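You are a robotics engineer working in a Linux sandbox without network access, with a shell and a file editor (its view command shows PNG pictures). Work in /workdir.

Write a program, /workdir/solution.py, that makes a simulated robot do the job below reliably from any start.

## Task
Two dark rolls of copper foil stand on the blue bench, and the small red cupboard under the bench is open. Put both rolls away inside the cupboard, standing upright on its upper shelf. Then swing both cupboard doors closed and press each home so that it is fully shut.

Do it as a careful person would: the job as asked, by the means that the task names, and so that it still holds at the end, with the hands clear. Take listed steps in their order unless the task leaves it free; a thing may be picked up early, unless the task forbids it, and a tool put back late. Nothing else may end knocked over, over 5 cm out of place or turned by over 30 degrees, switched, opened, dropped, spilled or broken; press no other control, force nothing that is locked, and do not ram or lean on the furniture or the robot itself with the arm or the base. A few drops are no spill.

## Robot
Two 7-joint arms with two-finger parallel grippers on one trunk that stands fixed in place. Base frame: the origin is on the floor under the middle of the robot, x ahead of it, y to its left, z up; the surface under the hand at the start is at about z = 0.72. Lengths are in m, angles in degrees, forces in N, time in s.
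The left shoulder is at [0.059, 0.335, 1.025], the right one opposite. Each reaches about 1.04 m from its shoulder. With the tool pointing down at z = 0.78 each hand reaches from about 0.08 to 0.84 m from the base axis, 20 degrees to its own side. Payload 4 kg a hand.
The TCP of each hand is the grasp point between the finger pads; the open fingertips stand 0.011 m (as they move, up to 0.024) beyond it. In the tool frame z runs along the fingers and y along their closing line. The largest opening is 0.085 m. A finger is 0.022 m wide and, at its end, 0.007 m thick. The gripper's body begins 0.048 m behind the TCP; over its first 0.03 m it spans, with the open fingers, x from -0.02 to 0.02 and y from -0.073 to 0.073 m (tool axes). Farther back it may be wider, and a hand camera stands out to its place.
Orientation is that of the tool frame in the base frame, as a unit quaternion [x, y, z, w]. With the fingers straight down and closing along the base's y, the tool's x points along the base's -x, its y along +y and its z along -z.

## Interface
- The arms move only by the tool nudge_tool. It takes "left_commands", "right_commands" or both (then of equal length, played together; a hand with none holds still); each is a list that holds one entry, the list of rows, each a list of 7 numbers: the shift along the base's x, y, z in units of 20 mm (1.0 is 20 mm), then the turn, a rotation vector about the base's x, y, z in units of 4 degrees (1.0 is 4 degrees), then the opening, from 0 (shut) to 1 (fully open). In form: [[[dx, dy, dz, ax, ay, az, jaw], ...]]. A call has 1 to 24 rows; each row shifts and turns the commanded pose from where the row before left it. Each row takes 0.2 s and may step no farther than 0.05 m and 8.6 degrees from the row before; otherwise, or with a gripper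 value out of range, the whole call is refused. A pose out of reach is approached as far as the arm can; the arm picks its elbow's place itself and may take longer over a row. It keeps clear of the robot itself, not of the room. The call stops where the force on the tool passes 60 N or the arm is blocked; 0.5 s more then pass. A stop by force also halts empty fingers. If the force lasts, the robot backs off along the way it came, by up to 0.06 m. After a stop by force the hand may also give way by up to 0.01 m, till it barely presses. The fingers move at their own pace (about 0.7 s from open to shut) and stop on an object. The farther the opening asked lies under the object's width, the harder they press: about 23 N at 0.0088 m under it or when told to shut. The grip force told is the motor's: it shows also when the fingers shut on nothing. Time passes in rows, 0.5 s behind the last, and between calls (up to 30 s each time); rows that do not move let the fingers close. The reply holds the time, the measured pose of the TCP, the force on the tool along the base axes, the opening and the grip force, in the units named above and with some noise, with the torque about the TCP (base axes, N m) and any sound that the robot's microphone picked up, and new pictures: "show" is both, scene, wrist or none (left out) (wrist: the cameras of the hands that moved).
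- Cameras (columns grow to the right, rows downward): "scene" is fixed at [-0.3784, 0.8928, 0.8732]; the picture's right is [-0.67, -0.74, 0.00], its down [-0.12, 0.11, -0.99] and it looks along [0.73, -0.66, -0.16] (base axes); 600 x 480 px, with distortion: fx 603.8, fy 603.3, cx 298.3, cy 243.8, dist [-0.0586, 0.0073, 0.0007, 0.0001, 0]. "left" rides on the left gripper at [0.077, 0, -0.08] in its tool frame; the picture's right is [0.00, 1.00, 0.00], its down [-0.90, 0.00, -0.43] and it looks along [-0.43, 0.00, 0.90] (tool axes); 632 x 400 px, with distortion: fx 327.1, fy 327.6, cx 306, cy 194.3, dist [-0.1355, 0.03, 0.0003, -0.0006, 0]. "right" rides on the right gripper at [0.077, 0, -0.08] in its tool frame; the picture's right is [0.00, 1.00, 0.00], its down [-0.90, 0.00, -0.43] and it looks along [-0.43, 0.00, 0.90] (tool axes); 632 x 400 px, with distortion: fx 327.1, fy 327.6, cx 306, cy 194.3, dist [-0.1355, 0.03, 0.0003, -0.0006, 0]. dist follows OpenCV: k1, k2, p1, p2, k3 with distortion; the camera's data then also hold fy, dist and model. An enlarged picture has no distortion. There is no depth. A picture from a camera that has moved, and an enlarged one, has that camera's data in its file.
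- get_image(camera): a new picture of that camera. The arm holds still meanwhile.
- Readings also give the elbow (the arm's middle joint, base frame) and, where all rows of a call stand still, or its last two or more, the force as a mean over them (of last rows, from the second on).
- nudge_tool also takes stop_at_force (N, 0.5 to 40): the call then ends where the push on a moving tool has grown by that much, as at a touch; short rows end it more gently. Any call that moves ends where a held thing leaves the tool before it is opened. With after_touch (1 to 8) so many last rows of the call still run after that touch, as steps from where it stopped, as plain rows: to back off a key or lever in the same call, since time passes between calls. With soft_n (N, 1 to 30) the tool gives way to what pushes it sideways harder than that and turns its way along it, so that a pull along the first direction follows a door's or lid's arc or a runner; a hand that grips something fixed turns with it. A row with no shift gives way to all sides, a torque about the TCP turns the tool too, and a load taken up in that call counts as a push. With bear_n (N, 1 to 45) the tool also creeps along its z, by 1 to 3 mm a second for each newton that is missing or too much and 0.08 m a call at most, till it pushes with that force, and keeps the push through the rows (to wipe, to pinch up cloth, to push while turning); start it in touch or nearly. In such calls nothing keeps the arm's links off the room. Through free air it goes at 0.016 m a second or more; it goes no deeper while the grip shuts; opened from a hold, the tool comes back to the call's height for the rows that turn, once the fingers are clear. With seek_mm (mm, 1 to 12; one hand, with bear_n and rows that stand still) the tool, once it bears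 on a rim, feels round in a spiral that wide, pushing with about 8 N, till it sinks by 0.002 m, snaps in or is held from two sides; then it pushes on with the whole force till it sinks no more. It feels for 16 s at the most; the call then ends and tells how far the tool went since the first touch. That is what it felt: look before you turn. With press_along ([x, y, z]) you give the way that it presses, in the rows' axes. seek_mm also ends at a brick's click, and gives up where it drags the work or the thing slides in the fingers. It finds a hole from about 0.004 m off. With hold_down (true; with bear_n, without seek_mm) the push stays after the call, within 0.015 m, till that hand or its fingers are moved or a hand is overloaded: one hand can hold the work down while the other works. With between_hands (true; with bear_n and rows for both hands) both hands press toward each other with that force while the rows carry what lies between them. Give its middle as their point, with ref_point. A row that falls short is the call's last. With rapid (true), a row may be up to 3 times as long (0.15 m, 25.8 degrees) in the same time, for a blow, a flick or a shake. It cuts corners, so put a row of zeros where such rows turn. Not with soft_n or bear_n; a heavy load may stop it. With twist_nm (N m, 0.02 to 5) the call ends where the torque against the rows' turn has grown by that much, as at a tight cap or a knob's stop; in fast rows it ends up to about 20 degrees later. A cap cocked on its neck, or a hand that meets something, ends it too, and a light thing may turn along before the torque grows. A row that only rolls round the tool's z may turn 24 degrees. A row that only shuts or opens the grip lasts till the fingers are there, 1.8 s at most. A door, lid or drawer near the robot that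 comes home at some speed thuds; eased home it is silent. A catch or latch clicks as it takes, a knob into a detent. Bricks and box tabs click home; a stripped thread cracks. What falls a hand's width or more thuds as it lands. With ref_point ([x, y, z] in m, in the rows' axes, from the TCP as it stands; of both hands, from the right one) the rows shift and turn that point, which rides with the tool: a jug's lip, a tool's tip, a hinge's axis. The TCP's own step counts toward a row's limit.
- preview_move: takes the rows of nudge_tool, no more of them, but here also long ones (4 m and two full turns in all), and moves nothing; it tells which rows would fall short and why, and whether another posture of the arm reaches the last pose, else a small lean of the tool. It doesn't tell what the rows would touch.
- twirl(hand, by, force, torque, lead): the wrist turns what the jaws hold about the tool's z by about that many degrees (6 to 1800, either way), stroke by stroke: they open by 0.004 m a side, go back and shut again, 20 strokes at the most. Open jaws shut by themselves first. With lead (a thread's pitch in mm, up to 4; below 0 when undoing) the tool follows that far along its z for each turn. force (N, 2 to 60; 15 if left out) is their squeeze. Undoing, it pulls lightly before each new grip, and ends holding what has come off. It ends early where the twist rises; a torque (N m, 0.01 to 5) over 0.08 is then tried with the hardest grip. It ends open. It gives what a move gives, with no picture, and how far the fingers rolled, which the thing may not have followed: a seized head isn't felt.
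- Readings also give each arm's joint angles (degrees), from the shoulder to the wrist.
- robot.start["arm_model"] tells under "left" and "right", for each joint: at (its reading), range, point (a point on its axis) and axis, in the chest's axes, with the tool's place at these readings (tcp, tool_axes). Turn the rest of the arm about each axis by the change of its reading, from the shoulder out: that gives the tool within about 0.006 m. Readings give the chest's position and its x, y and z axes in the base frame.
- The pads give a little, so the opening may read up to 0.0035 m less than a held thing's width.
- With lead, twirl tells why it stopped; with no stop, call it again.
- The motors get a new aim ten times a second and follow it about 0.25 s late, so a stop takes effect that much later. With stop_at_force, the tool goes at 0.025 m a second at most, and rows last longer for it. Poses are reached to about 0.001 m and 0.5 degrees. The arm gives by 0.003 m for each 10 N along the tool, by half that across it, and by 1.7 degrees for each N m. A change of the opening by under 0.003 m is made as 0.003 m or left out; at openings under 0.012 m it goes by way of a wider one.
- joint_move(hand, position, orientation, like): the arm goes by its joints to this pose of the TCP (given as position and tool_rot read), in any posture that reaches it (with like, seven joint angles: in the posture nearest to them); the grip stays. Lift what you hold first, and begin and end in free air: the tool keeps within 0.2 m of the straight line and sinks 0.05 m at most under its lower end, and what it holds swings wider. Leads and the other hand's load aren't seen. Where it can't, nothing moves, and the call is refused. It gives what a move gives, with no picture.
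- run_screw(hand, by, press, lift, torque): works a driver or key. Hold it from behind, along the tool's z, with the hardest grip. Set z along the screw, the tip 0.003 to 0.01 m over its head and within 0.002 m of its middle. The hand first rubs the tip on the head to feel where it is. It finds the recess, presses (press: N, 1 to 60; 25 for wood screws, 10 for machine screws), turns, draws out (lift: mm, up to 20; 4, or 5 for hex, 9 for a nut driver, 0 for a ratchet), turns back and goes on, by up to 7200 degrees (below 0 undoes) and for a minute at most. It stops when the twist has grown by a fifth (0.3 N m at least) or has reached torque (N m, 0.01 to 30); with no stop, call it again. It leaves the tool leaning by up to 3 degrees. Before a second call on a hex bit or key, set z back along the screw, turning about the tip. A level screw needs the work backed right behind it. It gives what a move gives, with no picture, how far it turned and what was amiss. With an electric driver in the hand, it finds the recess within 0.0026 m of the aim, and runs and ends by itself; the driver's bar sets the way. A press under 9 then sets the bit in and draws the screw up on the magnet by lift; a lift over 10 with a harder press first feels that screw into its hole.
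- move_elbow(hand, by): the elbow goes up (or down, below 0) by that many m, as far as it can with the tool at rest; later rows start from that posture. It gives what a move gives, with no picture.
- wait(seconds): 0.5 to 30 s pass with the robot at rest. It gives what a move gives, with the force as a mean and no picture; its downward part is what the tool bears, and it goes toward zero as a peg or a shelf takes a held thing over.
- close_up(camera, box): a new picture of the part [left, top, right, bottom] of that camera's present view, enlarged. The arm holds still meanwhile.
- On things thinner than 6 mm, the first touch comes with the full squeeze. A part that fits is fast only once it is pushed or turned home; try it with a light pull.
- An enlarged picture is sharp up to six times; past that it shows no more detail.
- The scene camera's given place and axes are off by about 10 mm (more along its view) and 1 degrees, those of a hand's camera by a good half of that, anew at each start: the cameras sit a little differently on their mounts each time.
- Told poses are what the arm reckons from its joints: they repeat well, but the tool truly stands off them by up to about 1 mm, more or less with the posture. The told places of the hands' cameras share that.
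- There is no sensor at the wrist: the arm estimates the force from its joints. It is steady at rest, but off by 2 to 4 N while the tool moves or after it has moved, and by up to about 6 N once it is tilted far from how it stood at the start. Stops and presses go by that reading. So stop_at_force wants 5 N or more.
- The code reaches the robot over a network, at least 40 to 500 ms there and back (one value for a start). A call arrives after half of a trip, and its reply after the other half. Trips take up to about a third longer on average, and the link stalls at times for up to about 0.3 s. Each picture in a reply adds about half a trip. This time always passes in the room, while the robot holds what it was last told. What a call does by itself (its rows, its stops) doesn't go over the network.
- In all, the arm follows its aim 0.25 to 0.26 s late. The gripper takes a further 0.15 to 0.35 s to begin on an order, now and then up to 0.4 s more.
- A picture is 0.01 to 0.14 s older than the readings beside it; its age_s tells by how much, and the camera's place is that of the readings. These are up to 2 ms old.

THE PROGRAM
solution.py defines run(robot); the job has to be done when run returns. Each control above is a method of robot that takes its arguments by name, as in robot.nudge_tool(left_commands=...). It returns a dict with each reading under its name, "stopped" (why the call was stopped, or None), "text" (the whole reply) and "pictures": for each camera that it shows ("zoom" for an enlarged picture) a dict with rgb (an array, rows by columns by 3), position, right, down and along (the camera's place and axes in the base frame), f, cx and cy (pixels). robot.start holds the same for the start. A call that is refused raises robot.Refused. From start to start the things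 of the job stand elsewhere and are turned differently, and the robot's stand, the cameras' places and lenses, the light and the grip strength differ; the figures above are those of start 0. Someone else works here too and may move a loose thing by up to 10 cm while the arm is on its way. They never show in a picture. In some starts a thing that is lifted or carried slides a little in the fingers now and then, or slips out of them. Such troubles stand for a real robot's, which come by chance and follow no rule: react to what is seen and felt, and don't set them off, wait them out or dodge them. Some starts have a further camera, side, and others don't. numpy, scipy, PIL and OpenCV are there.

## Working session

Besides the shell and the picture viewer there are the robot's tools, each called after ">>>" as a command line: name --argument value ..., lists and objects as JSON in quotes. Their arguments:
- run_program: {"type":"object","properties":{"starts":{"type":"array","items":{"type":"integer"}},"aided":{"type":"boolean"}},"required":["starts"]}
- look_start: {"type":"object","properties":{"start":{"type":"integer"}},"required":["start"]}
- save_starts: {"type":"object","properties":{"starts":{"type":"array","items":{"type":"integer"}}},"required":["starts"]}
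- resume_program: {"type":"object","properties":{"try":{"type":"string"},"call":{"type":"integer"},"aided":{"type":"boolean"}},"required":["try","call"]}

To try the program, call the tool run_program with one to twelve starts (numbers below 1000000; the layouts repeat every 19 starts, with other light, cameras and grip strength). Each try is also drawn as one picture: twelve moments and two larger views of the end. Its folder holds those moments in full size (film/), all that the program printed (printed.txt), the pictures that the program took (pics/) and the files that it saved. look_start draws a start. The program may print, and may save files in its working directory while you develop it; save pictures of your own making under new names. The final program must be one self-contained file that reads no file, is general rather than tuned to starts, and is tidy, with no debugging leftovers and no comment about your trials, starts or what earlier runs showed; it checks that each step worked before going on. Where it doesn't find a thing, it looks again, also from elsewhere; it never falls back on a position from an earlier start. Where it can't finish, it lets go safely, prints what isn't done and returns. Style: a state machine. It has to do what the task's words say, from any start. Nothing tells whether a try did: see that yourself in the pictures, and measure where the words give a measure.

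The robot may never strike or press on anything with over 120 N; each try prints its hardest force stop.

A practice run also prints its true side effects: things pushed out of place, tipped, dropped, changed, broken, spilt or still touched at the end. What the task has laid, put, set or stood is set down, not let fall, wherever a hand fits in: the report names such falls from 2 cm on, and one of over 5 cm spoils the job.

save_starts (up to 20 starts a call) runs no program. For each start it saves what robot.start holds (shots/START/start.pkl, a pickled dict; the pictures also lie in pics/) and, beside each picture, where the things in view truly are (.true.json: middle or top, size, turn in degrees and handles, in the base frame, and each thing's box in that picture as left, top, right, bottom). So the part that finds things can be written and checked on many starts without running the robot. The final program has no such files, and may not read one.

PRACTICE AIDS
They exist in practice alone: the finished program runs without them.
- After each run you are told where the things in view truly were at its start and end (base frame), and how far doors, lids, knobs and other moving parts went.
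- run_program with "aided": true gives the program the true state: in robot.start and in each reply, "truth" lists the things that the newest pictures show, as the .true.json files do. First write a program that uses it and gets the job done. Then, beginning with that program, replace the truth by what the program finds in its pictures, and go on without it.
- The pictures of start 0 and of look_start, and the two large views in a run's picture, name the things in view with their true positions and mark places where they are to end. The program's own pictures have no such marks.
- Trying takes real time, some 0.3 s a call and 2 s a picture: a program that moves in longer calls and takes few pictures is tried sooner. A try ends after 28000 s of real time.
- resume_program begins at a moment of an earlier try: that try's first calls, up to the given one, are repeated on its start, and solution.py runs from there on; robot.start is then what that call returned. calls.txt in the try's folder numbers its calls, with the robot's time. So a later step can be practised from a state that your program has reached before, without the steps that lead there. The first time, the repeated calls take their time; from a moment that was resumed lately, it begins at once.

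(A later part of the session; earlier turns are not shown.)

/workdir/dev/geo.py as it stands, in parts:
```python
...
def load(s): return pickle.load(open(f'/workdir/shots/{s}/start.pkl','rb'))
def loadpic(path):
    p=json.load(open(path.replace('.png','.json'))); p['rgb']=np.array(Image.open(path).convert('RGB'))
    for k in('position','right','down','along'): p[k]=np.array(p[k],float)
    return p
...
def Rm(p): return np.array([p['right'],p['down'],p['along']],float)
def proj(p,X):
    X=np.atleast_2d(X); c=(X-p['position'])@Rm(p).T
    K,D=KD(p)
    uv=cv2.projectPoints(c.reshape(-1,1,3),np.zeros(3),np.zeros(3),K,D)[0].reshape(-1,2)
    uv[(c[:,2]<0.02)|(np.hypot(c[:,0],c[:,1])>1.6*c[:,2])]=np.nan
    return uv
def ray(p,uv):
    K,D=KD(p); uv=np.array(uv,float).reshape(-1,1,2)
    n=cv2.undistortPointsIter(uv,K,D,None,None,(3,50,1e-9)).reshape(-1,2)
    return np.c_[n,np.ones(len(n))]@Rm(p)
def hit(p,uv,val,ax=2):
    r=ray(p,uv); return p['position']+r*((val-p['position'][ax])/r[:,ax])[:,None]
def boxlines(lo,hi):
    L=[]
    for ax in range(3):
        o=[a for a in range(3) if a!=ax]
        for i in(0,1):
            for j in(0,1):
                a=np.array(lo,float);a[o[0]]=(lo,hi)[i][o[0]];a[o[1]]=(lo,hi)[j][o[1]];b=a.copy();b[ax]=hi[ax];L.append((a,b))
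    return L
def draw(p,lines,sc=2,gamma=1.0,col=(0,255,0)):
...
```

```bash
cd /workdir/dev; cat > base0.py <<'E'
import numpy as np, cv2, pickle
from scipy.spatial.transform import Rotation as Rot
np.set_printoptions(precision=4,suppress=True,linewidth=200)
def aim(pitch,yaw=0,roll=0):
    p,y=np.radians([pitch,yaw])
    z=np.array([np.cos(p)*np.cos(y),np.cos(p)*np.sin(y),-np.sin(p)])
    x=np.array([np.sin(p)*np.cos(y),np.sin(p)*np.sin(y),np.cos(p)])
    return np.c_[x,np.cross(z,x),z]@Rot.from_euler('z',roll,degrees=True).as_matrix()
class Kin:
    def __init__(s,start,hand):
        m=start['arm_model'][hand]; c=np.array(start['chest position'])
        s.at=np.array(m['at']);s.rng=np.array(m['range']);s.pt=np.array(m['point'])+c
        s.ax=np.array(m['axis']);s.ax/=np.linalg.norm(s.ax,axis=1)[:,None]
        s.tcp=np.array(m['tcp'])+c;s.R=np.array(m['tool_axes']).T
    def fk(s,q):
        R=np.eye(3);t=np.zeros(3);P=[];A=[]
        Rs=Rot.from_rotvec(s.ax*np.radians(np.array(q)-s.at)[:,None]).as_matrix()
        for i in range(7):
            P.append(R@s.pt[i]+t);A.append(R@s.ax[i])
            t=t+R@(s.pt[i]-Rs[i]@s.pt[i]);R=R@Rs[i]
        return R@s.tcp+t,R@s.R,np.array(P),np.array(A)
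    def ik(s,pos,R,q,n=100):
        q=np.array(q,float)
        for _ in range(n):
            p,r,P,A=s.fk(q)
            e=np.r_[pos-p,0.3*Rot.from_matrix(R@r.T).as_rotvec()]
            if np.linalg.norm(e)<1e-5:break
            J=np.r_[np.cross(A,p-P).T,0.3*A.T]
            d=J.T@np.linalg.solve(J@J.T+1e-4*np.eye(6),e)
            d*=min(1,0.2/np.abs(d).max())
            q=np.clip(q+np.degrees(d),s.rng[:,0]+1,s.rng[:,1]-1)
        return q,np.linalg.norm(e)
class Bot:
    def __init__(s,robot):
        s.r=robot;s.last=robot.start;s.jaw={h:(1.0 if robot.start[h+'_grip_width']>0.08 else 0.0) for h in('left','right')}
    def pose(s,h): return np.array(s.last[h+'_position']),Rot.from_quat(s.last[h+'_tool_rot']).as_matrix()
    def log(s,h,tag=''):
        l=s.last;print(tag,h,l['clock'],l[h+'_position'],l[h+'_joint angles'],'el',l[h+'_elbow'],'F',l[h+'_force'],'w',l[h+'_grip_width'],l[h+'_finger_force'],l['stopped'],{k:v for k,v in l.items() if 'sound' in k or 'heard' in k})
    def rows(s,h,way,step=0.03,turn=6):
        p,R=s.pose(h);rows=[]
        for q,S in way:
            d=np.array(q)-p;w=Rot.from_matrix(S@R.T).as_rotvec(degrees=True)
            n=max(1,int(np.ceil(max(np.linalg.norm(d)/step,np.linalg.norm(w)/turn))))
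            rows+=[[*map(float,d/n/0.02),*map(float,w/n/4),s.jaw[h]]]*n;p,R=np.array(q),S
        return rows
    def move(s,h,pos,R,step=0.03,turn=6,**kw):
        rows=s.rows(h,[(pos,R)],step,turn)
        for i in range(0,len(rows),24):
            s.last=s.r.nudge_tool(**{h+'_commands':[rows[i:i+24]]},**kw);s.log(h,'mv')
            if s.last['stopped']:break
    def jm(s,h,pos,R,like):
        s.last=s.r.joint_move(hand=h,position=list(map(float,pos)),orientation=list(map(float,Rot.from_matrix(R).as_quat())),like=list(map(float,like)));s.log(h,'jm')
    def grip(s,h,j):
        s.jaw[h]=j;s.last=s.r.nudge_tool(**{h+'_commands':[[[0,0,0,0,0,0,j]]*2]});s.log(h,'grip')
    def look(s,h):
        return s.r.get_image(camera=h)['pictures'][h]
E
python3 - <<'E'
from base0 import *
from geo import load
d=load(0)
for h,sg in(('left',1),('right',-1)):
    k=Kin(d,h)
    print(k.fk(np.zeros(7)))
    for pos,R,q0 in (([0.36,0.08*sg,0.82],aim(80,0,180),[40,10,0,110,0,60,140]),([0.55,0.22*sg,1.05],aim(55),[20,10,0,90,0,60,0]),([0.42,0.08*sg,0.88],aim(60),[40,10,0,110,0,60,0]),([0.42,0.08*sg,0.52],aim(60),[40,70,0,110,0,-30,0]),([0.66,0.08*sg,0.41],aim(30),[40,100,0,70,0,-60,0]),([0.66,0.2*sg,0.78],aim(30),[20,50,0,120,0,-60,0])):
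        q,e=k.ik(np.array(pos),R,q0);print(h,pos,q.round(0),round(e,4),k.fk(q)[2][[3,5]].round(3).tolist())
E
```

```text
(array([0.06  , 0.3287, 2.0695]), array([[-1.    , -0.    ,  0.    ],
       [ 0.0001, -1.    ,  0.    ],
       [ 0.    ,  0.    ,  1.    ]]), array([[0.06  , 0.33  , 0.8964],
       [0.06  , 0.3354, 1.0248],
       [0.06  , 0.3417, 1.2352],
       [0.06  , 0.3354, 1.4456],
       [0.0599, 0.329 , 1.654 ],
       [0.0599, 0.3287, 1.76  ],
       [0.06  , 0.3286, 1.9275]]), array([[ 0.    ,  0.    , -1.    ],
       [ 0.    ,  1.    ,  0.    ],
       [-0.    , -0.    ,  1.    ],
       [ 0.    ,  1.    ,  0.    ],
       [-0.0001, -0.    ,  1.    ],
       [ 0.0001,  1.    , -0.    ],
       [ 0.    ,  0.    ,  1.    ]]))
left [0.36, 0.08, 0.82] [ 49.  28.   5. 123.  12.  23. 125.] 0.0 [[0.191, 0.186, 1.398], [0.306, 0.08, 1.125]]
left [0.55, 0.22, 1.05] [ 25.   7.   6. 110.  19.  32. -32.] 0.0 [[0.107, 0.314, 1.443], [0.373, 0.22, 1.304]]
left [0.42, 0.08, 0.88] [ 75.  24.  32. 127.  39.  15. -84.] 0.0 [[0.111, 0.165, 1.408], [0.265, 0.08, 1.148]]
left [0.42, 0.08, 0.52] [ 49.  81.  -1. 116. -35. -44. -18.] 0.0 [[0.335, 0.018, 1.088], [0.265, 0.08, 0.788]]
left [0.66, 0.08, 0.41] [ 32. 111.  -6.  66. -34. -60.   8.] 0.0 [[0.395, 0.123, 0.876], [0.392, 0.08, 0.565]]
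left [0.66, 0.2, 0.78] [ 22.  58.   1. 122. -21. -59.  -1.] 0.0 [[0.391, 0.2, 1.249], [0.392, 0.2, 0.935]]
(array([ 0.0598, -0.3286,  2.0694]), array([[-1.    ,  0.0002, -0.0001],
       [-0.0002, -1.    , -0.0001],
       [-0.0001, -0.0001,  1.    ]]), array([[ 0.06  , -0.33  ,  0.8964],
       [ 0.06  , -0.3354,  1.0248],
       [ 0.06  , -0.3417,  1.2352],
       [ 0.0599, -0.3353,  1.4455],
       [ 0.0599, -0.329 ,  1.654 ],
       [ 0.0599, -0.3288,  1.7599],
       [ 0.0598, -0.3287,  1.9274]]), array([[ 0.    ,  0.    ,  1.    ],
       [-0.0001,  1.    ,  0.    ],
       [ 0.0001,  0.    , -1.    ],
       [-0.0002,  1.    ,  0.    ],
       [ 0.0001,  0.    , -1.    ],
       [-0.0003,  1.    ,  0.0001],
       [ 0.0001,  0.0001, -1.    ]]))
right [0.36, -0.08, 0.82] [ 49.  28.   5. 123.  12.  23. 125.] 0.0 [[0.191, -0.186, 1.398], [0.306, -0.08, 1.125]]
right [0.55, -0.22, 1.05] [ 25.   7.   6. 110.  19.  32. -32.] 0.0 [[0.107, -0.315, 1.443], [0.373, -0.22, 1.304]]
right [0.42, -0.08, 0.88] [ 75.  24.  32. 127.  39.  15. -84.] 0.0 [[0.111, -0.165, 1.408], [0.265, -0.08, 1.148]]
right [0.42, -0.08, 0.52] [ 49.  81.  -1. 116. -35. -44. -18.] 0.0 [[0.335, -0.018, 1.088], [0.265, -0.08, 0.788]]
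right [0.66, -0.08, 0.41] [ 32. 111.  -6.  66. -34. -60.   8.] 0.0 [[0.395, -0.123, 0.876], [0.392, -0.08, 0.565]]
right [0.66, -0.2, 0.78] [ 22.  58.   1. 122. -21. -59.  -1.] 0.0 [[0.391, -0.2, 1.249], [0.392, -0.2, 0.935]]
```

```bash
cd /workdir/dev; cat > e1.py <<'E'
def run(robot):
    b=Bot(robot);h='left';k=Kin(robot.start,h)
    print([a for a in dir(robot) if not a.startswith('_')])
    pv=robot.preview_move(left_commands=[b.rows(h,[([0.36,0.08,0.95],aim(80,0,180))])]);print(pv)
    b.move(h,[0.36,0.06,0.95],aim(80,0,180))
    print(b.last['text']);print(list(b.last))
    b.look(h)
    b.move(h,[0.36,0.06,0.80],aim(75,0,180));b.look(h)
    b.move(h,[0.37,0.04,0.66],aim(65,0,180));b.look(h)
    b.move(h,[0.36,0.06,0.95],aim(80,0,180))
    b.move(h,[0.50,0.2,1.0],aim(80,0,180))
    pos=np.array([0.60,0.15,1.02]);R=aim(40);q,e=k.ik(pos,R,[30,20,0,120,0,-10,0]);print(q,e)
    b.jm(h,pos,R,q);b.look(h)
    b.move(h,[0.59,0.2,0.86],aim(30));b.look(h)
    b.move(h,[0.50,0.08,0.86],aim(35));b.look(h)
    b.move(h,[0.42,0.05,0.84],aim(50));b.look(h)
    b.move(h,[0.41,0.05,0.70],aim(60));b.look(h)
    b.move(h,[0.41,0.05,0.52],aim(60));b.look(h);robot.get_image(camera='scene')
    b.move(h,[0.50,0.05,0.46],aim(38));b.look(h)
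    b.move(h,[0.55,0.05,0.44],aim(30));b.look(h);robot.get_image(camera='scene')
    b.move(h,[0.57,0.05,0.47],aim(15));b.look(h)
E
cat base0.py e1.py > ../solution.py
```

```text
(no output)
```

>>> run_program --starts '[0]' --aided true

```text
start 0: the program ran to its end; ended at 32 s after 29 calls; force stops 0; side effects: none; picture: runs/003_start0/film.png
truly, at the start (base frame, m): roll of copper foil middle [0.675, 0.201, 0.762], turned -23.0 degrees; roll of copper foil middle [0.673, -0.243, 0.762], turned -160.0 degrees; left red cupboard door middle [0.483, 0.222, 0.341], turned to 100.0 degrees (shut 0.0, open 105.0); right red cupboard door middle [0.483, -0.182, 0.341], turned to 100.0 degrees (shut 0.0, open 105.0); bench scale tare button middle [0.804, -0.295, 0.739], slid to -0.0 (shut 0.0, open 0.002); masking tape middle [0.66, 0.002, 0.652], turned -78.0 degrees; bench scale middle [0.89, -0.24, 0.729], turned -90.0 degrees; masking tape middle [0.66, 0.169, 0.652], turned -77.0 degrees; pliers middle [0.872, -0.083, 0.728], turned 5.0 degrees; untrimmed flask shell middle [0.852, -0.513, 0.903], turned -110.0 degrees; gasket ring middle [0.825, 0.2, 0.728]; gasket ring middle [0.822, 0.12, 0.727]; gasket ring middle [0.829, 0.042, 0.727]; gasket pick middle [0.807, 0.348, 0.728], turned -86.0 degrees
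truly, at the end (base frame, m): roll of copper foil middle [0.718, 0.289, 0.762], turned -27.0 degrees; top red cupboard shelf top [0.812, 0.02, 0.352], turned -90.0 degrees; roll of copper foil middle [0.673, -0.243, 0.762], turned -160.0 degrees; left red cupboard door middle [0.483, 0.222, 0.341], turned to 100.0 degrees (shut 0.0, open 105.0); right red cupboard door middle [0.483, -0.182, 0.341], turned to 100.0 degrees (shut 0.0, open 105.0); masking tape middle [0.66, 0.002, 0.652], turned -78.0 degrees; masking tape middle [0.66, 0.169, 0.652], turned -77.0 degrees; bench scale tare button middle [0.804, -0.295, 0.739], slid to -0.0 (shut 0.0, open 0.002); safety goggles middle [0.912, 0.1, 0.389], turned -90.0 degrees; gasket ring middle [0.829, 0.042, 0.727]; bench scale middle [0.89, -0.24, 0.729], turned -90.0 degrees; gasket ring middle [0.822, 0.12, 0.727]; pliers middle [0.872, -0.083, 0.728], turned 5.0 degrees; untrimmed flask shell middle [0.852, -0.513, 0.903], turned -110.0 degrees; gasket ring middle [0.825, 0.2, 0.728]; gasket tray middle [0.865, 0.12, 0.731], turned -90.0 degrees
truly, parts that move: left red cupboard door turns from 0 (shut) to 105 (open) degrees: 100 at the start, 100 to 100 on the way, 100 at the end; right red cupboard door turns from 0 (shut) to 105 (open) degrees: 100 at the start, 100 to 100 on the way, 100 at the end; bench scale tare button slides from 0 (shut) to 2 (open) mm: -0 at the start, -0 to -0 on the way, -0 at the end
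0.0, 1.0, 0.0001], [0.0, -0.0001, 1.0]]
['stopped', 'text', 'clock', 'left_position', 'left_tool_rot', 'left_force', 'left_torque', 'left_grip_width', 'left_finger_force', 'left_joint angles', 'left_elbow', 'right_position', 'right_tool_rot', 'right_force', 'right_torque', 'right_grip_width', 'right_finger_force', 'right_joint angles', 'right_elbow', "left joints allow a turn about the tool's z of", 'chest position', 'chest axes', 'truth', 'pictures']
mv left 3.8 [0.3604, 0.0605, 0.8008] [34.2, 33.4, -22.1, 123.7, 59.2, 27.9, 74.0] el [0.2532, 0.2061, 1.3771] F [0.0, 1.0, -0.6] w 0.0853 0.1 None {}
mv left 6.1 [0.3696, 0.0398, 0.6597] [48.3, 58.1, -12.7, 124.9, 118.6, 35.0, 7.5] el [0.301, 0.0669, 1.2478] F [1.5, 0.8, -1.8] w 0.0853 0.0 None {}
mv left 9.2 [0.3591, 0.0596, 0.9502] [11.6, 21.0, -47.5, 108.7, 29.9, 54.7, 106.2] el [0.205, 0.3079, 1.419] F [-0.4, -0.9, -0.6] w 0.0853 0.0 None {}
mv left 11.2 [0.5004, 0.2013, 0.9996] [-15.8, 23.5, -48.0, 95.3, 24.8, 61.9, 141.0] el [0.2149, 0.382, 1.4129] F [0.6, -0.9, -1.4] w 0.0853 0.1 None {}
[ 77.1322  24.8027  62.942  117.0086 -29.9786   4.3947   2.7846] 2.5660418900323017e-07
jm left 19.0 [0.5999, 0.1502, 1.02] [76.8, 24.6, 62.7, 117.0, -30.0, 4.5, 3.3] el [0.1101, 0.1569, 1.4051] F [1.2, 1.1, -1.3] w 0.0853 0.1 None {}
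mv left 20.9 [0.5896, 0.2001, 0.8599] [44.9, 46.1, 25.0, 136.8, -16.4, -53.6, -19.9] el [0.2799, 0.1191, 1.3147] F [0.7, 2.2, -1.9] w 0.0853 0.1 None {}
mv left 22.6 [0.4998, 0.0794, 0.8597] [73.2, 42.3, 27.3, 133.3, -48.1, -36.5, -7.5] el [0.148, 0.059, 1.3342] F [1.5, 0.8, -1.6] w 0.0853 0.1 None {}
mv left 23.9 [0.4204, 0.0505, 0.8404] [89.3, 38.2, 41.1, 130.8, -70.4, -10.2, 12.3] el [0.07, 0.067, 1.3531] F [1.7, 1.1, -2.2] w 0.0853 0.1 None {}
mv left 25.6 [0.4102, 0.0494, 0.6993] [63.4, 52.7, 11.1, 126.4, -48.2, -22.2, -9.7] el [0.2149, 0.032, 1.2788] F [0.6, 0.6, -0.6] w 0.0853 0.0 None {}
mv left 27.5 [0.4101, 0.0504, 0.5196] [56.8, 80.5, 2.4, 112.9, -38.9, -37.0, -20.3] el [0.2919, -0.0141, 1.094] F [0.3, 0.4, -1.8] w 0.0853 0.1 None {}
mv left 29.1 [0.5003, 0.0494, 0.4612] [62.4, 99.6, 8.5, 94.7, -49.4, -53.0, -21.2] el [0.257, -0.0349, 0.9539] F [2.0, 0.8, -2.3] w 0.0853 0.1 None {}
mv left 30.2 [0.55, 0.051, 0.4392] [61.8, 107.4, 12.0, 82.5, -54.9, -55.3, -17.5] el [0.2541, -0.0209, 0.898] F [1.9, 0.7, -2.0] w 0.0853 0.1 None {}
mv left 31.6 [0.5695, 0.0504, 0.47] [65.0, 113.5, 14.0, 74.9, -64.9, -66.3, -13.8] el [0.2281, -0.0171, 0.856] F [1.4, 0.9, -1.4] w 0.0853 0.0 None {}
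```

```bash
cd /workdir/dev; head -c 1800 ../runs/003_start0/printed.txt; ls ../runs/003_start0 ../runs/003_start0/pics | head -70 | tr '\n' ' '; cat > mont.py <<'E'
import sys,glob
from PIL import Image,ImageDraw
import numpy as np
def mont(files,out='/workdir/pics/a.png',cols=3,w=632,gamma=1.0):
    ims=[]
    for f in files:
        im=Image.open(f).convert('RGB') if isinstance(f,str) else (Image.fromarray(f) if isinstance(f,np.ndarray) else f)
        if gamma!=1: im=Image.fromarray((255*(np.array(im)/255.)**gamma).astype(np.uint8))
        im=im.resize((w,int(im.size[1]*w/im.size[0])),Image.LANCZOS)
        if isinstance(f,str): ImageDraw.Draw(im).text((3,3),'/'.join(f.split('/')[-3::2]),fill=(255,255,0))
        ims.append(im)
    h=max(i.size[1] for i in ims);n=len(ims)
    o=Image.new('RGB',(w*min(cols,n),h*((n+cols-1)//cols)))
    for i,m in enumerate(ims):o.paste(m,(i%cols*w,i//cols*h))
    o.save(out)
if __name__=='__main__':
    mont(sys.argv[4:],cols=int(sys.argv[1]),w=int(sys.argv[2]),gamma=float(sys.argv[3]))
E
python3 mont.py 3 632 0.8 ../runs/003_start0/pics/*left.png
```

```text
['Refused', 'start']
{'stopped': None, 'text': 'every row is in reach', 'every row is in reach': '', 'truth': [{'name': 'roll of copper foil', 'centre': [0.675, 0.201, 0.762], 'size': [0.06, 0.06, 0.084], 'yaw': -23.0, 'tilt': 0, 'foot_top_z': [0.72, 0.804]}, {'name': 'roll of copper foil', 'centre': [0.673, -0.243, 0.762], 'size': [0.06, 0.06, 0.084], 'yaw': -160.0, 'tilt': 0, 'foot_top_z': [0.72, 0.804]}, {'name': 'left red cupboard door', 'centre': [0.483, 0.222, 0.341], 'handles': [[0.441, 0.279, 0.397]], 'moves': 'turns', 'axis': [0.0, 0.0, -1.0], 'pivot': [0.58, 0.214, 0.34], 'now': 100.0, 'shut_open': [0.0, 105.0]}, {'name': 'right red cupboard door', 'centre': [0.483,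 -0.182, 0.341], 'handles': [[0.441, -0.239, 0.397]], 'moves': 'turns', 'axis': [0.0, 0.0, 1.0], 'pivot': [0.58, -0.174, 0.34], 'now': 100.0, 'shut_open': [0.0, 105.0]}, {'name': 'bench scale tare button', 'centre': [0.804, -0.295, 0.739], 'handles': [[0.804, -0.295, 0.741]], 'moves': 'slides', 'axis': [0.0, 0.0, -1.0], 'now': -0.0, 'shut_open': [0.0, 0.002]}, {'name': 'masking tape', 'centre': [0.66, 0.002, 0.652], 'size': [0.112, 0.112, 0.025], 'yaw': -78.0, 'tilt': 0, 'foot_top_z': [0.64, 0.665]}, {'name': 'bench scale', 'centre': [0.89, -0.24, 0.729], 'size': [0.17, 0.22, 0.018], 'yaw': -90.0, 'tilt': 0, 'foot_top_z': [0.72, 0.738]}, {'name': 'masking tape', 'centre': [0.66, 0.169, 0.652], 'size': [0.112, 0.112, 0.025], 'yaw': -77.0, 'tilt': 0, 'foot_top_z': [0.64, 0.665]}, {'name': 'pliers', 'centre': [0.872, -0.083, 0.728], 'size': [0.173, 0.04, 0.016], 'yaw': 5.0, 'tilt': 1, 'foot_top_z': [0.718, 0.737], 'handles': [[0.831, -0.078, 0.727]]}, {'name': 'untrimmed flask shell', 'centre': [0.852, -0.513, 0.903], 'size': [0.203, 0.151, 0.365], 'yaw': -110.0, 'tilt': 0, 'foot_top_z': [0.72, 1.085]}../runs/003_start0: calls.txt film film.png pics printed.txt solution.py  ../runs/003_start0/pics: 000_left.json 000_left.png 000_right.json 000_right.png 000_scene.json 000_scene.png 003_left.json 003_left.png 005_left.json 005_left.png 008_left.json 008_left.png 014_left.json 014_left.png 016_left.json 016_left.png 018_left.json 018_left.png 020_left.json 020_left.png 023_left.json 023_left.png 025_left.json 025_left.png 026_scene.json 026_scene.png 028_left.json 028_left.png 030_left.json 030_left.png 031_scene.json 031_scene.png 033_left.json 033_left.png 
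```

View /workdir/pics/a.png

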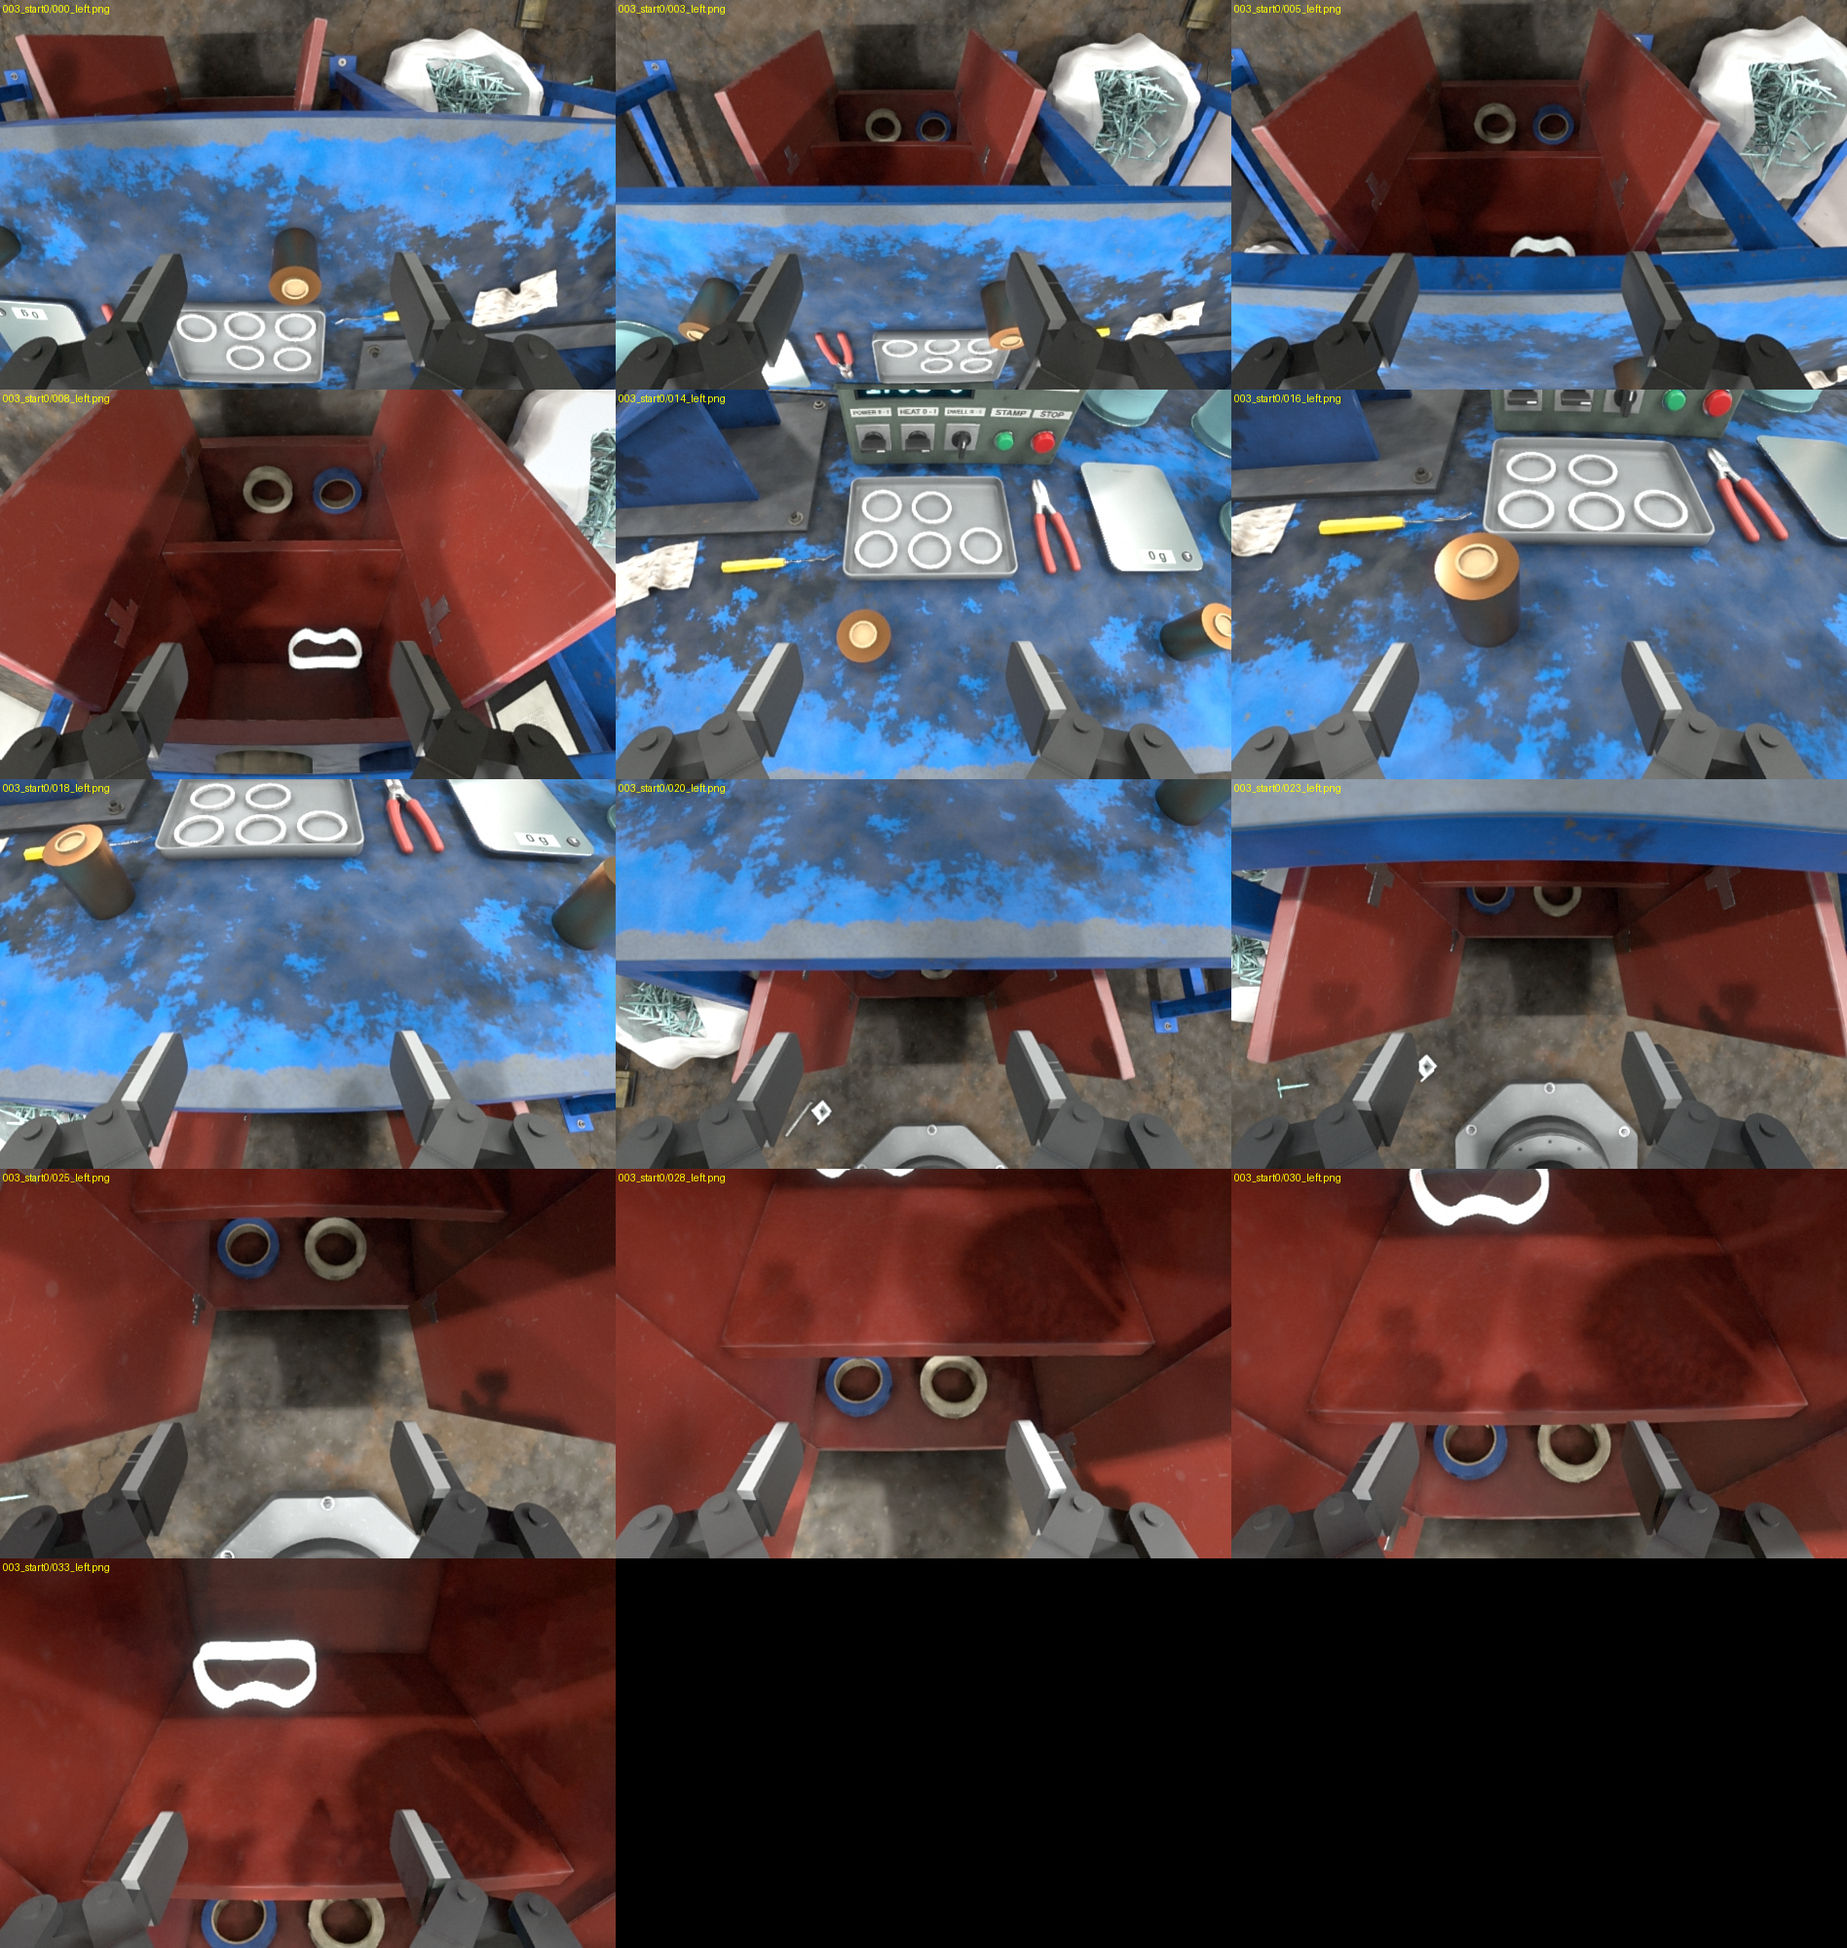

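```bash
cd /workdir/dev; python3 - <<'E'
from geo import *
from mont import mont
np.set_printoptions(precision=3,suppress=True)
P=lambda n:loadpic(f'/workdir/runs/003_start0/pics/{n:03d}_left.png')
k=1896/1876
print(hit(P(28),np.array([[733,1366],[1171,1364]])*k-[632,1200],0.352))
print(hit(P(30),np.array([[1331,1432],[1835,1426]])*k-[1264,1200],0.352))
print(hit(P(8),np.array([[166,562],[410,559]])*k-[0,400],0.352))
print(hit(P(5),np.array([[1272,130],[1286,118],[1733,114],[1746,126]])*k-[1264,0],0.62))
print(hit(P(23),np.array([[1268,1076],[1288,1079]])*k-[1264,800],0.62))
o=np.array([.58,.02,0])
def door(sg,th,W=.192,T=.018,z0=.06,z1=.62):
    t=np.radians(th);H=o+[0,sg*.194,0];u=np.array([-np.sin(t),-sg*np.cos(t),0]);n=np.array([np.cos(t),-sg*np.sin(t),0])
    f=lambda a:H+u*a[0]+n*a[1]+[0,0,a[2]]
    return [(f(a),f(b)) for a,b in boxlines([0,0,z0],[W,T,z1])]
L=door(1,100)+door(-1,100)+boxlines(o+[0.035,-.192,.334],o+[.43,.192,.352])+boxlines(o+[-.08,-.82,.68],o+[.7,1.04,.72])+boxlines(o+[0,-.194,.06],o+[.43,.194,.622])
mont([draw(P(n),L,sc=1.5,gamma=.8) for n in(3,5,8,23)],cols=2,w=948)
E
```

```text
[[ 0.606  0.207  0.352]
 [ 0.607 -0.155  0.352]]
[[ 0.608  0.204  0.352]
 [ 0.61  -0.156  0.352]]
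[[ 0.617 -0.177  0.352]
 [ 0.615  0.202  0.352]]
[[ 0.393 -0.196  0.62 ]
 [ 0.382 -0.175  0.62 ]
 [ 0.383  0.21   0.62 ]
 [ 0.393  0.226  0.62 ]]
[[0.392 0.23  0.62 ]
 [0.391 0.215 0.62 ]]
```

View /workdir/pics/a.png

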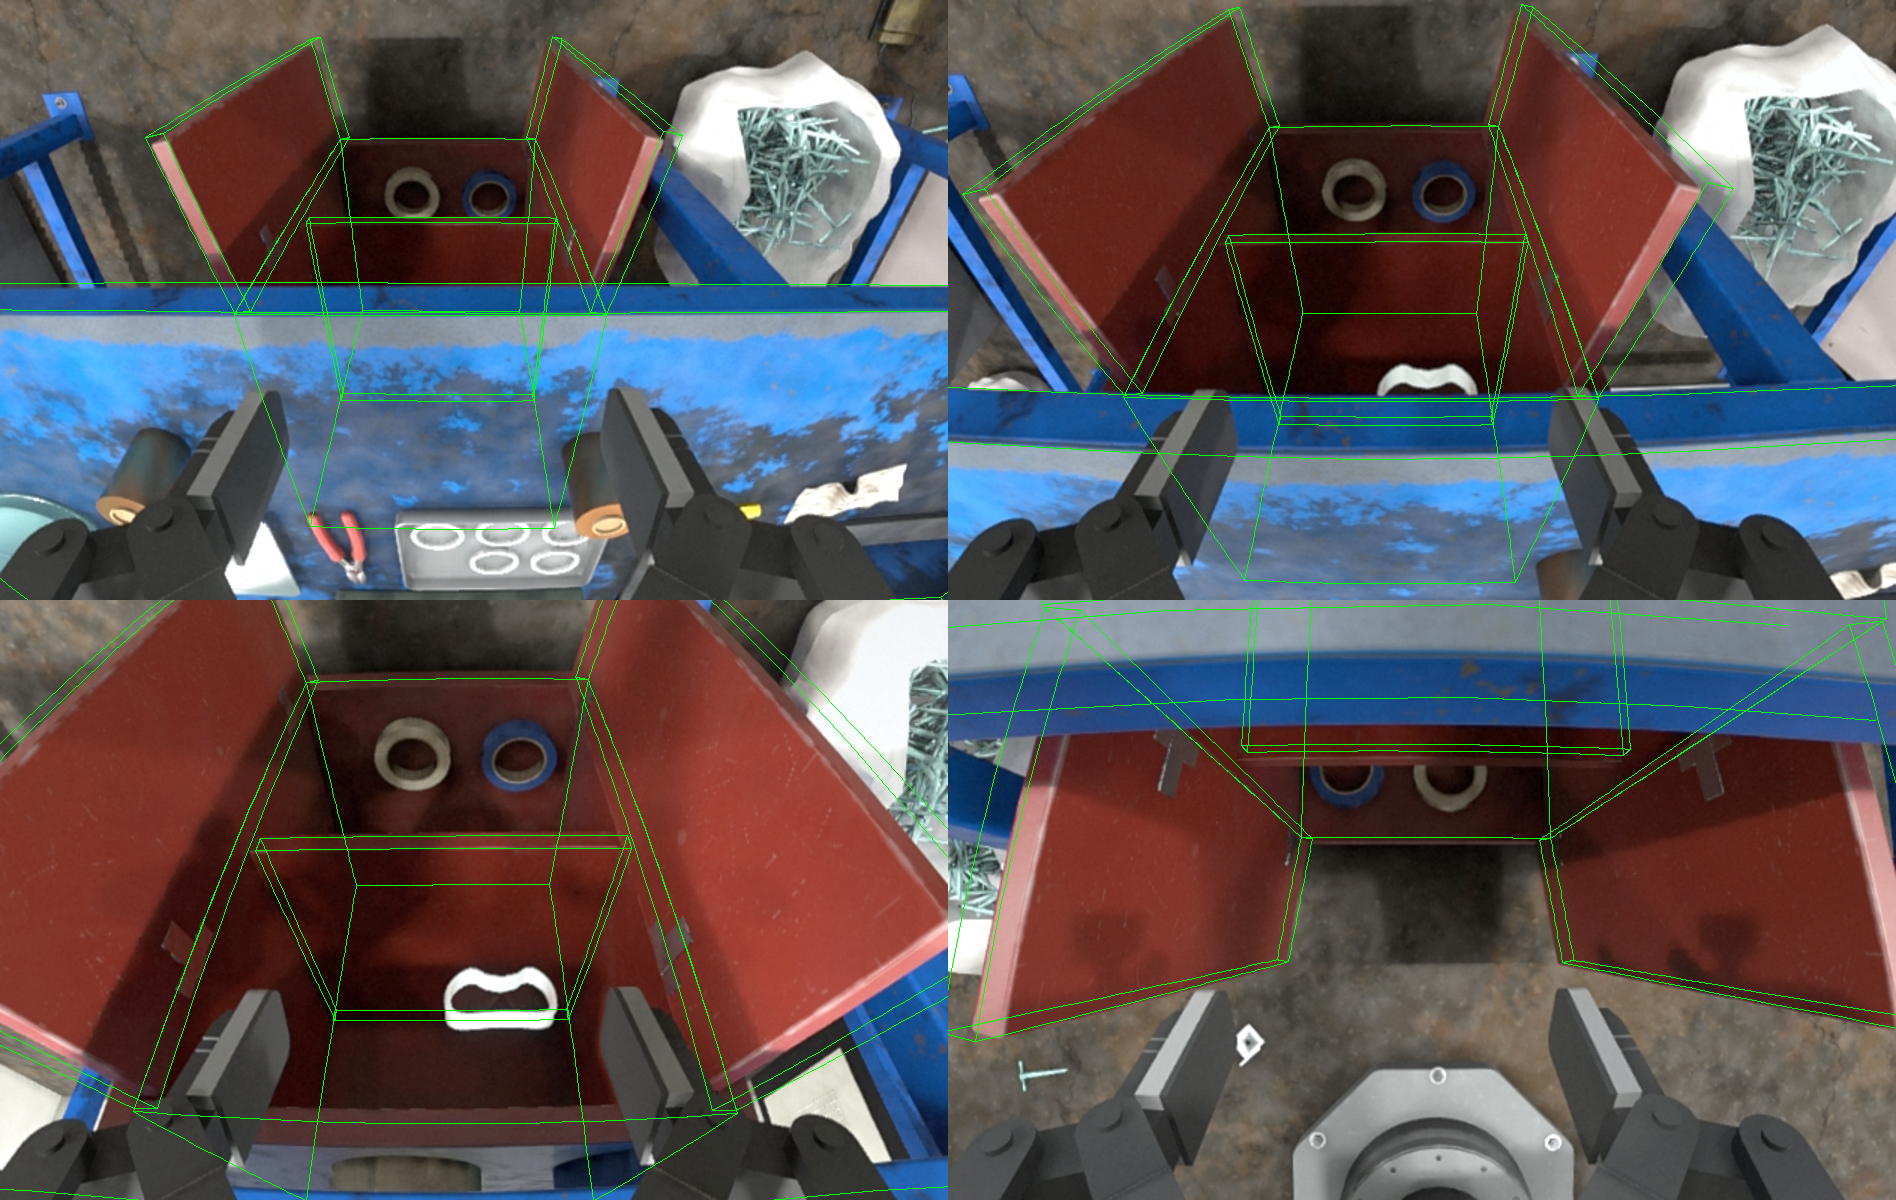

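```bash
cd /workdir/dev; cat > calib.py <<'E'
from geo import *
from scipy.optimize import least_squares
from scipy.spatial.transform import Rotation as Rot
def corr(p,x):
    q=dict(p);R=Rm(p);R2=Rot.from_rotvec(x[3:]).as_matrix().T@R
    q['position']=p['position']+x[:3]@R;q['right'],q['down'],q['along']=R2;return q
def fingermask(shape):
    m=np.full(shape[:2],255,np.uint8);m[245:,:215]=0;m[245:,385:]=0;return m
def selfcal(pics,verbose=True):
    sift=cv2.SIFT_create(1500,contrastThreshold=0.02);F=[]
    for p in pics:
        kp,de=sift.detectAndCompute(p['rgb'].max(2),fingermask(p['rgb'].shape))
        r=ray(p,[k.pt for k in kp])@Rm(p).T;F.append((r/np.linalg.norm(r,axis=1)[:,None],de))
    M=[]
    for i in range(len(pics)):
        for j in range(i):
            if np.linalg.norm(pics[i]['position']-pics[j]['position'])<0.04:continue
            m=[(a.queryIdx,a.trainIdx) for a,b in cv2.BFMatcher().knnMatch(F[i][1],F[j][1],k=2) if a.distance<.7*b.distance]
            if len(m)>10:m=np.array(m);M.append((i,j,F[i][0][m[:,0]],F[j][0][m[:,1]]))
    def res(x):
        Q=[corr(p,x) for p in pics];o=[]
        for i,j,a,b in M:
            a=a@Rm(Q[i]);b=b@Rm(Q[j]);t=Q[i]['position']-Q[j]['position']
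            ta=np.cross(t,a);tb=np.cross(t,b)
            o.append(327*(ta*b).sum(1)/np.sqrt((ta**2).sum(1)+(tb**2).sum(1)))
        return np.concatenate(o+[x[:3]/.02,x[3:]/.04])
    x=np.zeros(6)
    for fs in(5,1,.4): x=least_squares(res,x,loss='cauchy',f_scale=fs,x_scale=.01).x
    if verbose:print([(i,j,len(a)) for i,j,a,b in M],x[:3]*1000,np.degrees(x[3:]),np.median(abs(res(x*0))),np.median(abs(res(x))))
    return x
def tri(obs):
    A=np.zeros((3,3));b=np.zeros(3)
    for p,uv in obs:
        r=ray(p,[uv])[0];r/=np.linalg.norm(r);Q=np.eye(3)-np.outer(r,r);A+=Q;b+=Q@p['position']
    X=np.linalg.solve(A,b);return X,[np.linalg.norm(proj(p,X)[0]-uv).round(1) for p,uv in obs]
E
python3 - <<'E'
from calib import *
from mont import mont
np.set_printoptions(precision=4,suppress=True)
N=[0,3,5,8,14,16,18,20,23,25,28,30]
P={n:loadpic(f'/workdir/runs/003_start0/pics/{n:03d}_left.png') for n in N}
x=selfcal(list(P.values()));np.save('x0.npy',x)
selfcal([P[n] for n in (0,3,5,14)])
P={n:corr(p,x) for n,p in P.items()}
f=lambda n,u,v:(P[n],np.array([u%948,v%600])/1.5)
print('R top inner',tri([f(3,166,138),f(5,1000,197)]))
print('R top outer',tri([f(3,152,142),f(5,978,202)]))
print('L top inner',tri([f(3,646,137),f(5,1680,184),f(23,1003,1036)]))
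print('L top outer',tri([f(3,660,140),f(5,1700,191),f(23,974,1032)]))
print('L bot inner',tri([f(3,552,45),f(5,1522,14),f(23,1290,962)]))
print('R bot inner',tri([f(3,317,45),f(5,1234,17),f(23,1561,962)]))
print('shelf L',tri([f(8,622,846),f(5,1523,241),f(23,1243,757)]))
print('shelf R',tri([f(8,252,851),f(5,1222,244),f(23,1622,761)]))
print(hit(P[5],[[300,293]],.72),hit(P[5],[[300,263]],.5,0),hit(P[23],[[300,82]],.5,0))
print(hit(P[8],[[300,338],[300,363]],.58,0))
E
```

```text
[(1, 0, 83), (2, 1, 69), (3, 2, 27), (4, 0, 138), (4, 1, 30), (4, 2, 11), (4, 3, 14), (5, 0, 83), (5, 1, 12), (5, 3, 15), (5, 4, 184), (6, 0, 187), (6, 1, 80), (6, 4, 144), (6, 5, 154), (7, 0, 223), (7, 1, 122), (7, 2, 14), (7, 4, 100), (7, 5, 74), (7, 6, 469), (8, 1, 15), (8, 2, 18), (8, 7, 27), (9, 2, 19), (9, 3, 12), (9, 7, 12), (9, 8, 56), (10, 9, 42), (11, 9, 11), (11, 10, 14)] [  3.5768  -2.2295 -14.0962] [0.2299 0.2983 0.356 ] 2.128561681796604 0.1771515211630976
[(1, 0, 83), (2, 1, 69), (3, 0, 138), (3, 1, 30), (3, 2, 11)] [ 3.3228 -1.4493 -6.1586] [0.3398 0.2776 0.1098] 3.971752804158943 0.13832721969897493
R top inner (array([ 0.3847, -0.1868,  0.6181]), [np.float64(1.6), np.float64(2.4)])
R top outer (array([ 0.3851, -0.1981,  0.6237]), [np.float64(0.9), np.float64(1.3)])
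L top inner (array([0.3884, 0.2312, 0.6106]), [np.float64(0.5), np.float64(0.6), np.float64(1.0)])
L top outer (array([0.3902, 0.2431, 0.6146]), [np.float64(0.7), np.float64(0.3), np.float64(1.3)])
L bot inner (array([0.392 , 0.2416, 0.039 ]), [np.float64(2.0), np.float64(3.1), np.float64(5.4)])
R bot inner (array([ 0.3887, -0.1924,  0.063 ]), [np.float64(1.9), np.float64(0.3), np.float64(2.4)])
shelf L (array([0.6173, 0.2164, 0.3389]), [np.float64(0.9), np.float64(1.6), np.float64(2.5)])
shelf R (array([ 0.6112, -0.1759,  0.3473]), [np.float64(0.5), np.float64(1.0), np.float64(1.8)])
[[0.4826 0.0597 0.72  ]] [[0.5    0.0592 0.6762]] [[0.5    0.0479 0.6807]]
[[0.58   0.0359 0.6143]
 [0.58   0.036  0.6376]]
```

```bash
cd /workdir/dev; python3 - <<'E'
from base0 import *
from geo import load
k=Kin(load(0),'left')
seq=[[76.8, 24.6, 62.7, 117.0, -30.0, 4.5, 3.3],[44.9, 46.1, 25.0, 136.8, -16.4, -53.6, -19.9],[73.2, 42.3, 27.3, 133.3, -48.1, -36.5, -7.5],[89.3, 38.2, 41.1, 130.8, -70.4, -10.2, 12.3],[63.4, 52.7, 11.1, 126.4, -48.2, -22.2, -9.7],[56.8, 80.5, 2.4, 112.9, -38.9, -37.0, -20.3],[62.4, 99.6, 8.5, 94.7, -49.4, -53.0, -21.2],[61.8, 107.4, 12.0, 82.5, -54.9, -55.3, -17.5],[65.0, 113.5, 14.0, 74.9, -64.9, -66.3, -13.8]]
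seq2=[[34.2, 33.4, -22.1, 123.7, 59.2, 27.9, 74.0],[48.3, 58.1, -12.7, 124.9, 118.6, 35.0, 7.5],[11.6, 21.0, -47.5, 108.7, 29.9, 54.7, 106.2],[-15.8, 23.5, -48.0, 95.3, 24.8, 61.9, 141.0]]
for sq in seq,seq2:
  for a,b in zip(sq,sq[1:]):
    p0,R0=k.fk(a)[:2];p1,R1=k.fk(b)[:2];w=Rot.from_matrix(R1@R0.T).as_rotvec();q=a
    for t in np.linspace(0,1,40): q,e=k.ik(p0+(p1-p0)*t,Rot.from_rotvec(w*t).as_matrix()@R0,q)
    print(q.round(1),b,(k.fk(b)[2][3]-k.fk(q)[2][3]).round(3))
E
cat > e2.py <<'E'
def run(robot):
    b=Bot(robot)
    robot.close_up(camera='scene',box=[180,160,250,225])
    robot.close_up(camera='scene',box=[210,0,320,95])
    h='right';k=Kin(robot.start,h)
    b.move(h,[0.5,-0.25,1.02],aim(90,0,180))
    b.move(h,[0.38,-0.42,0.98],aim(90,0,180))
    pos=np.array([0.36,-0.36,0.80]);R=aim(50,60);q,e=k.ik(pos,R,[-30,50,0,120,0,-30,0]);print(q,e)
    b.move('left',[0.55,0.25,0.85],aim(90,30,180))
    robot.close_up(camera='scene',box=[130,0,330,170])
    b.look(h)
    b.move(h,[0.38,-0.42,0.75],aim(90,0,180));b.look(h)
    b.move(h,[0.38,-0.42,1.15],aim(90,0,180))
    b.move(h,[0.55,-0.42,1.2],aim(85,0,180));b.look(h)
    b.grip(h,0.7);b.look(h);b.grip(h,0);b.look(h)
E
cat base0.py e2.py > ../solution.py
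```

```text
[ 44.7  46.   24.7 136.8 -16.6 -53.7 -19.6] [44.9, 46.1, 25.0, 136.8, -16.4, -53.6, -19.9] [-0.001 -0.001 -0.   ]
[ 73.4  42.3  27.5 133.3 -48.  -36.4  -7.7] [73.2, 42.3, 27.3, 133.3, -48.1, -36.5, -7.5] [0.001 0.    0.   ]
[ 88.4  37.8  39.8 130.8 -71.8 -11.1  13.9] [89.3, 38.2, 41.1, 130.8, -70.4, -10.2, 12.3] [-0.004 -0.003 -0.002]
[ 63.4  52.7  11.2 126.4 -48.1 -22.2  -9.8] [63.4, 52.7, 11.1, 126.4, -48.2, -22.2, -9.7] [0. 0. 0.]
[ 56.7  80.5   2.3 112.9 -39.  -37.1 -20.1] [56.8, 80.5, 2.4, 112.9, -38.9, -37.0, -20.3] [-0.001 -0.    -0.   ]
[ 62.8  99.6   8.9  94.7 -49.5 -52.6 -21.6] [62.4, 99.6, 8.5, 94.7, -49.4, -53.0, -21.2] [0.003 0.001 0.   ]
[ 61.7 107.4  11.9  82.5 -54.9 -55.4 -17.4] [61.8, 107.4, 12.0, 82.5, -54.9, -55.3, -17.5] [-0. -0. -0.]
[ 65.  113.5  14.   74.9 -64.9 -66.3 -13.8] [65.0, 113.5, 14.0, 74.9, -64.9, -66.3, -13.8] [-0. -0. -0.]
[ 48.8  58.  -12.  124.9 118.9  34.4   7. ] [48.3, 58.1, -12.7, 124.9, 118.6, 35.0, 7.5] [ 0.003  0.002 -0.001]
[ 16.   19.3 -41.  108.8  26.6  53.3 109.5] [11.6, 21.0, -47.5, 108.7, 29.9, 54.7, 106.2] [ 0.013  0.008 -0.004]
[-15.8  23.5 -48.   95.3  24.8  61.9 141. ] [-15.8, 23.5, -48.0, 95.3, 24.8, 61.9, 141.0] [-0. -0.  0.]
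```

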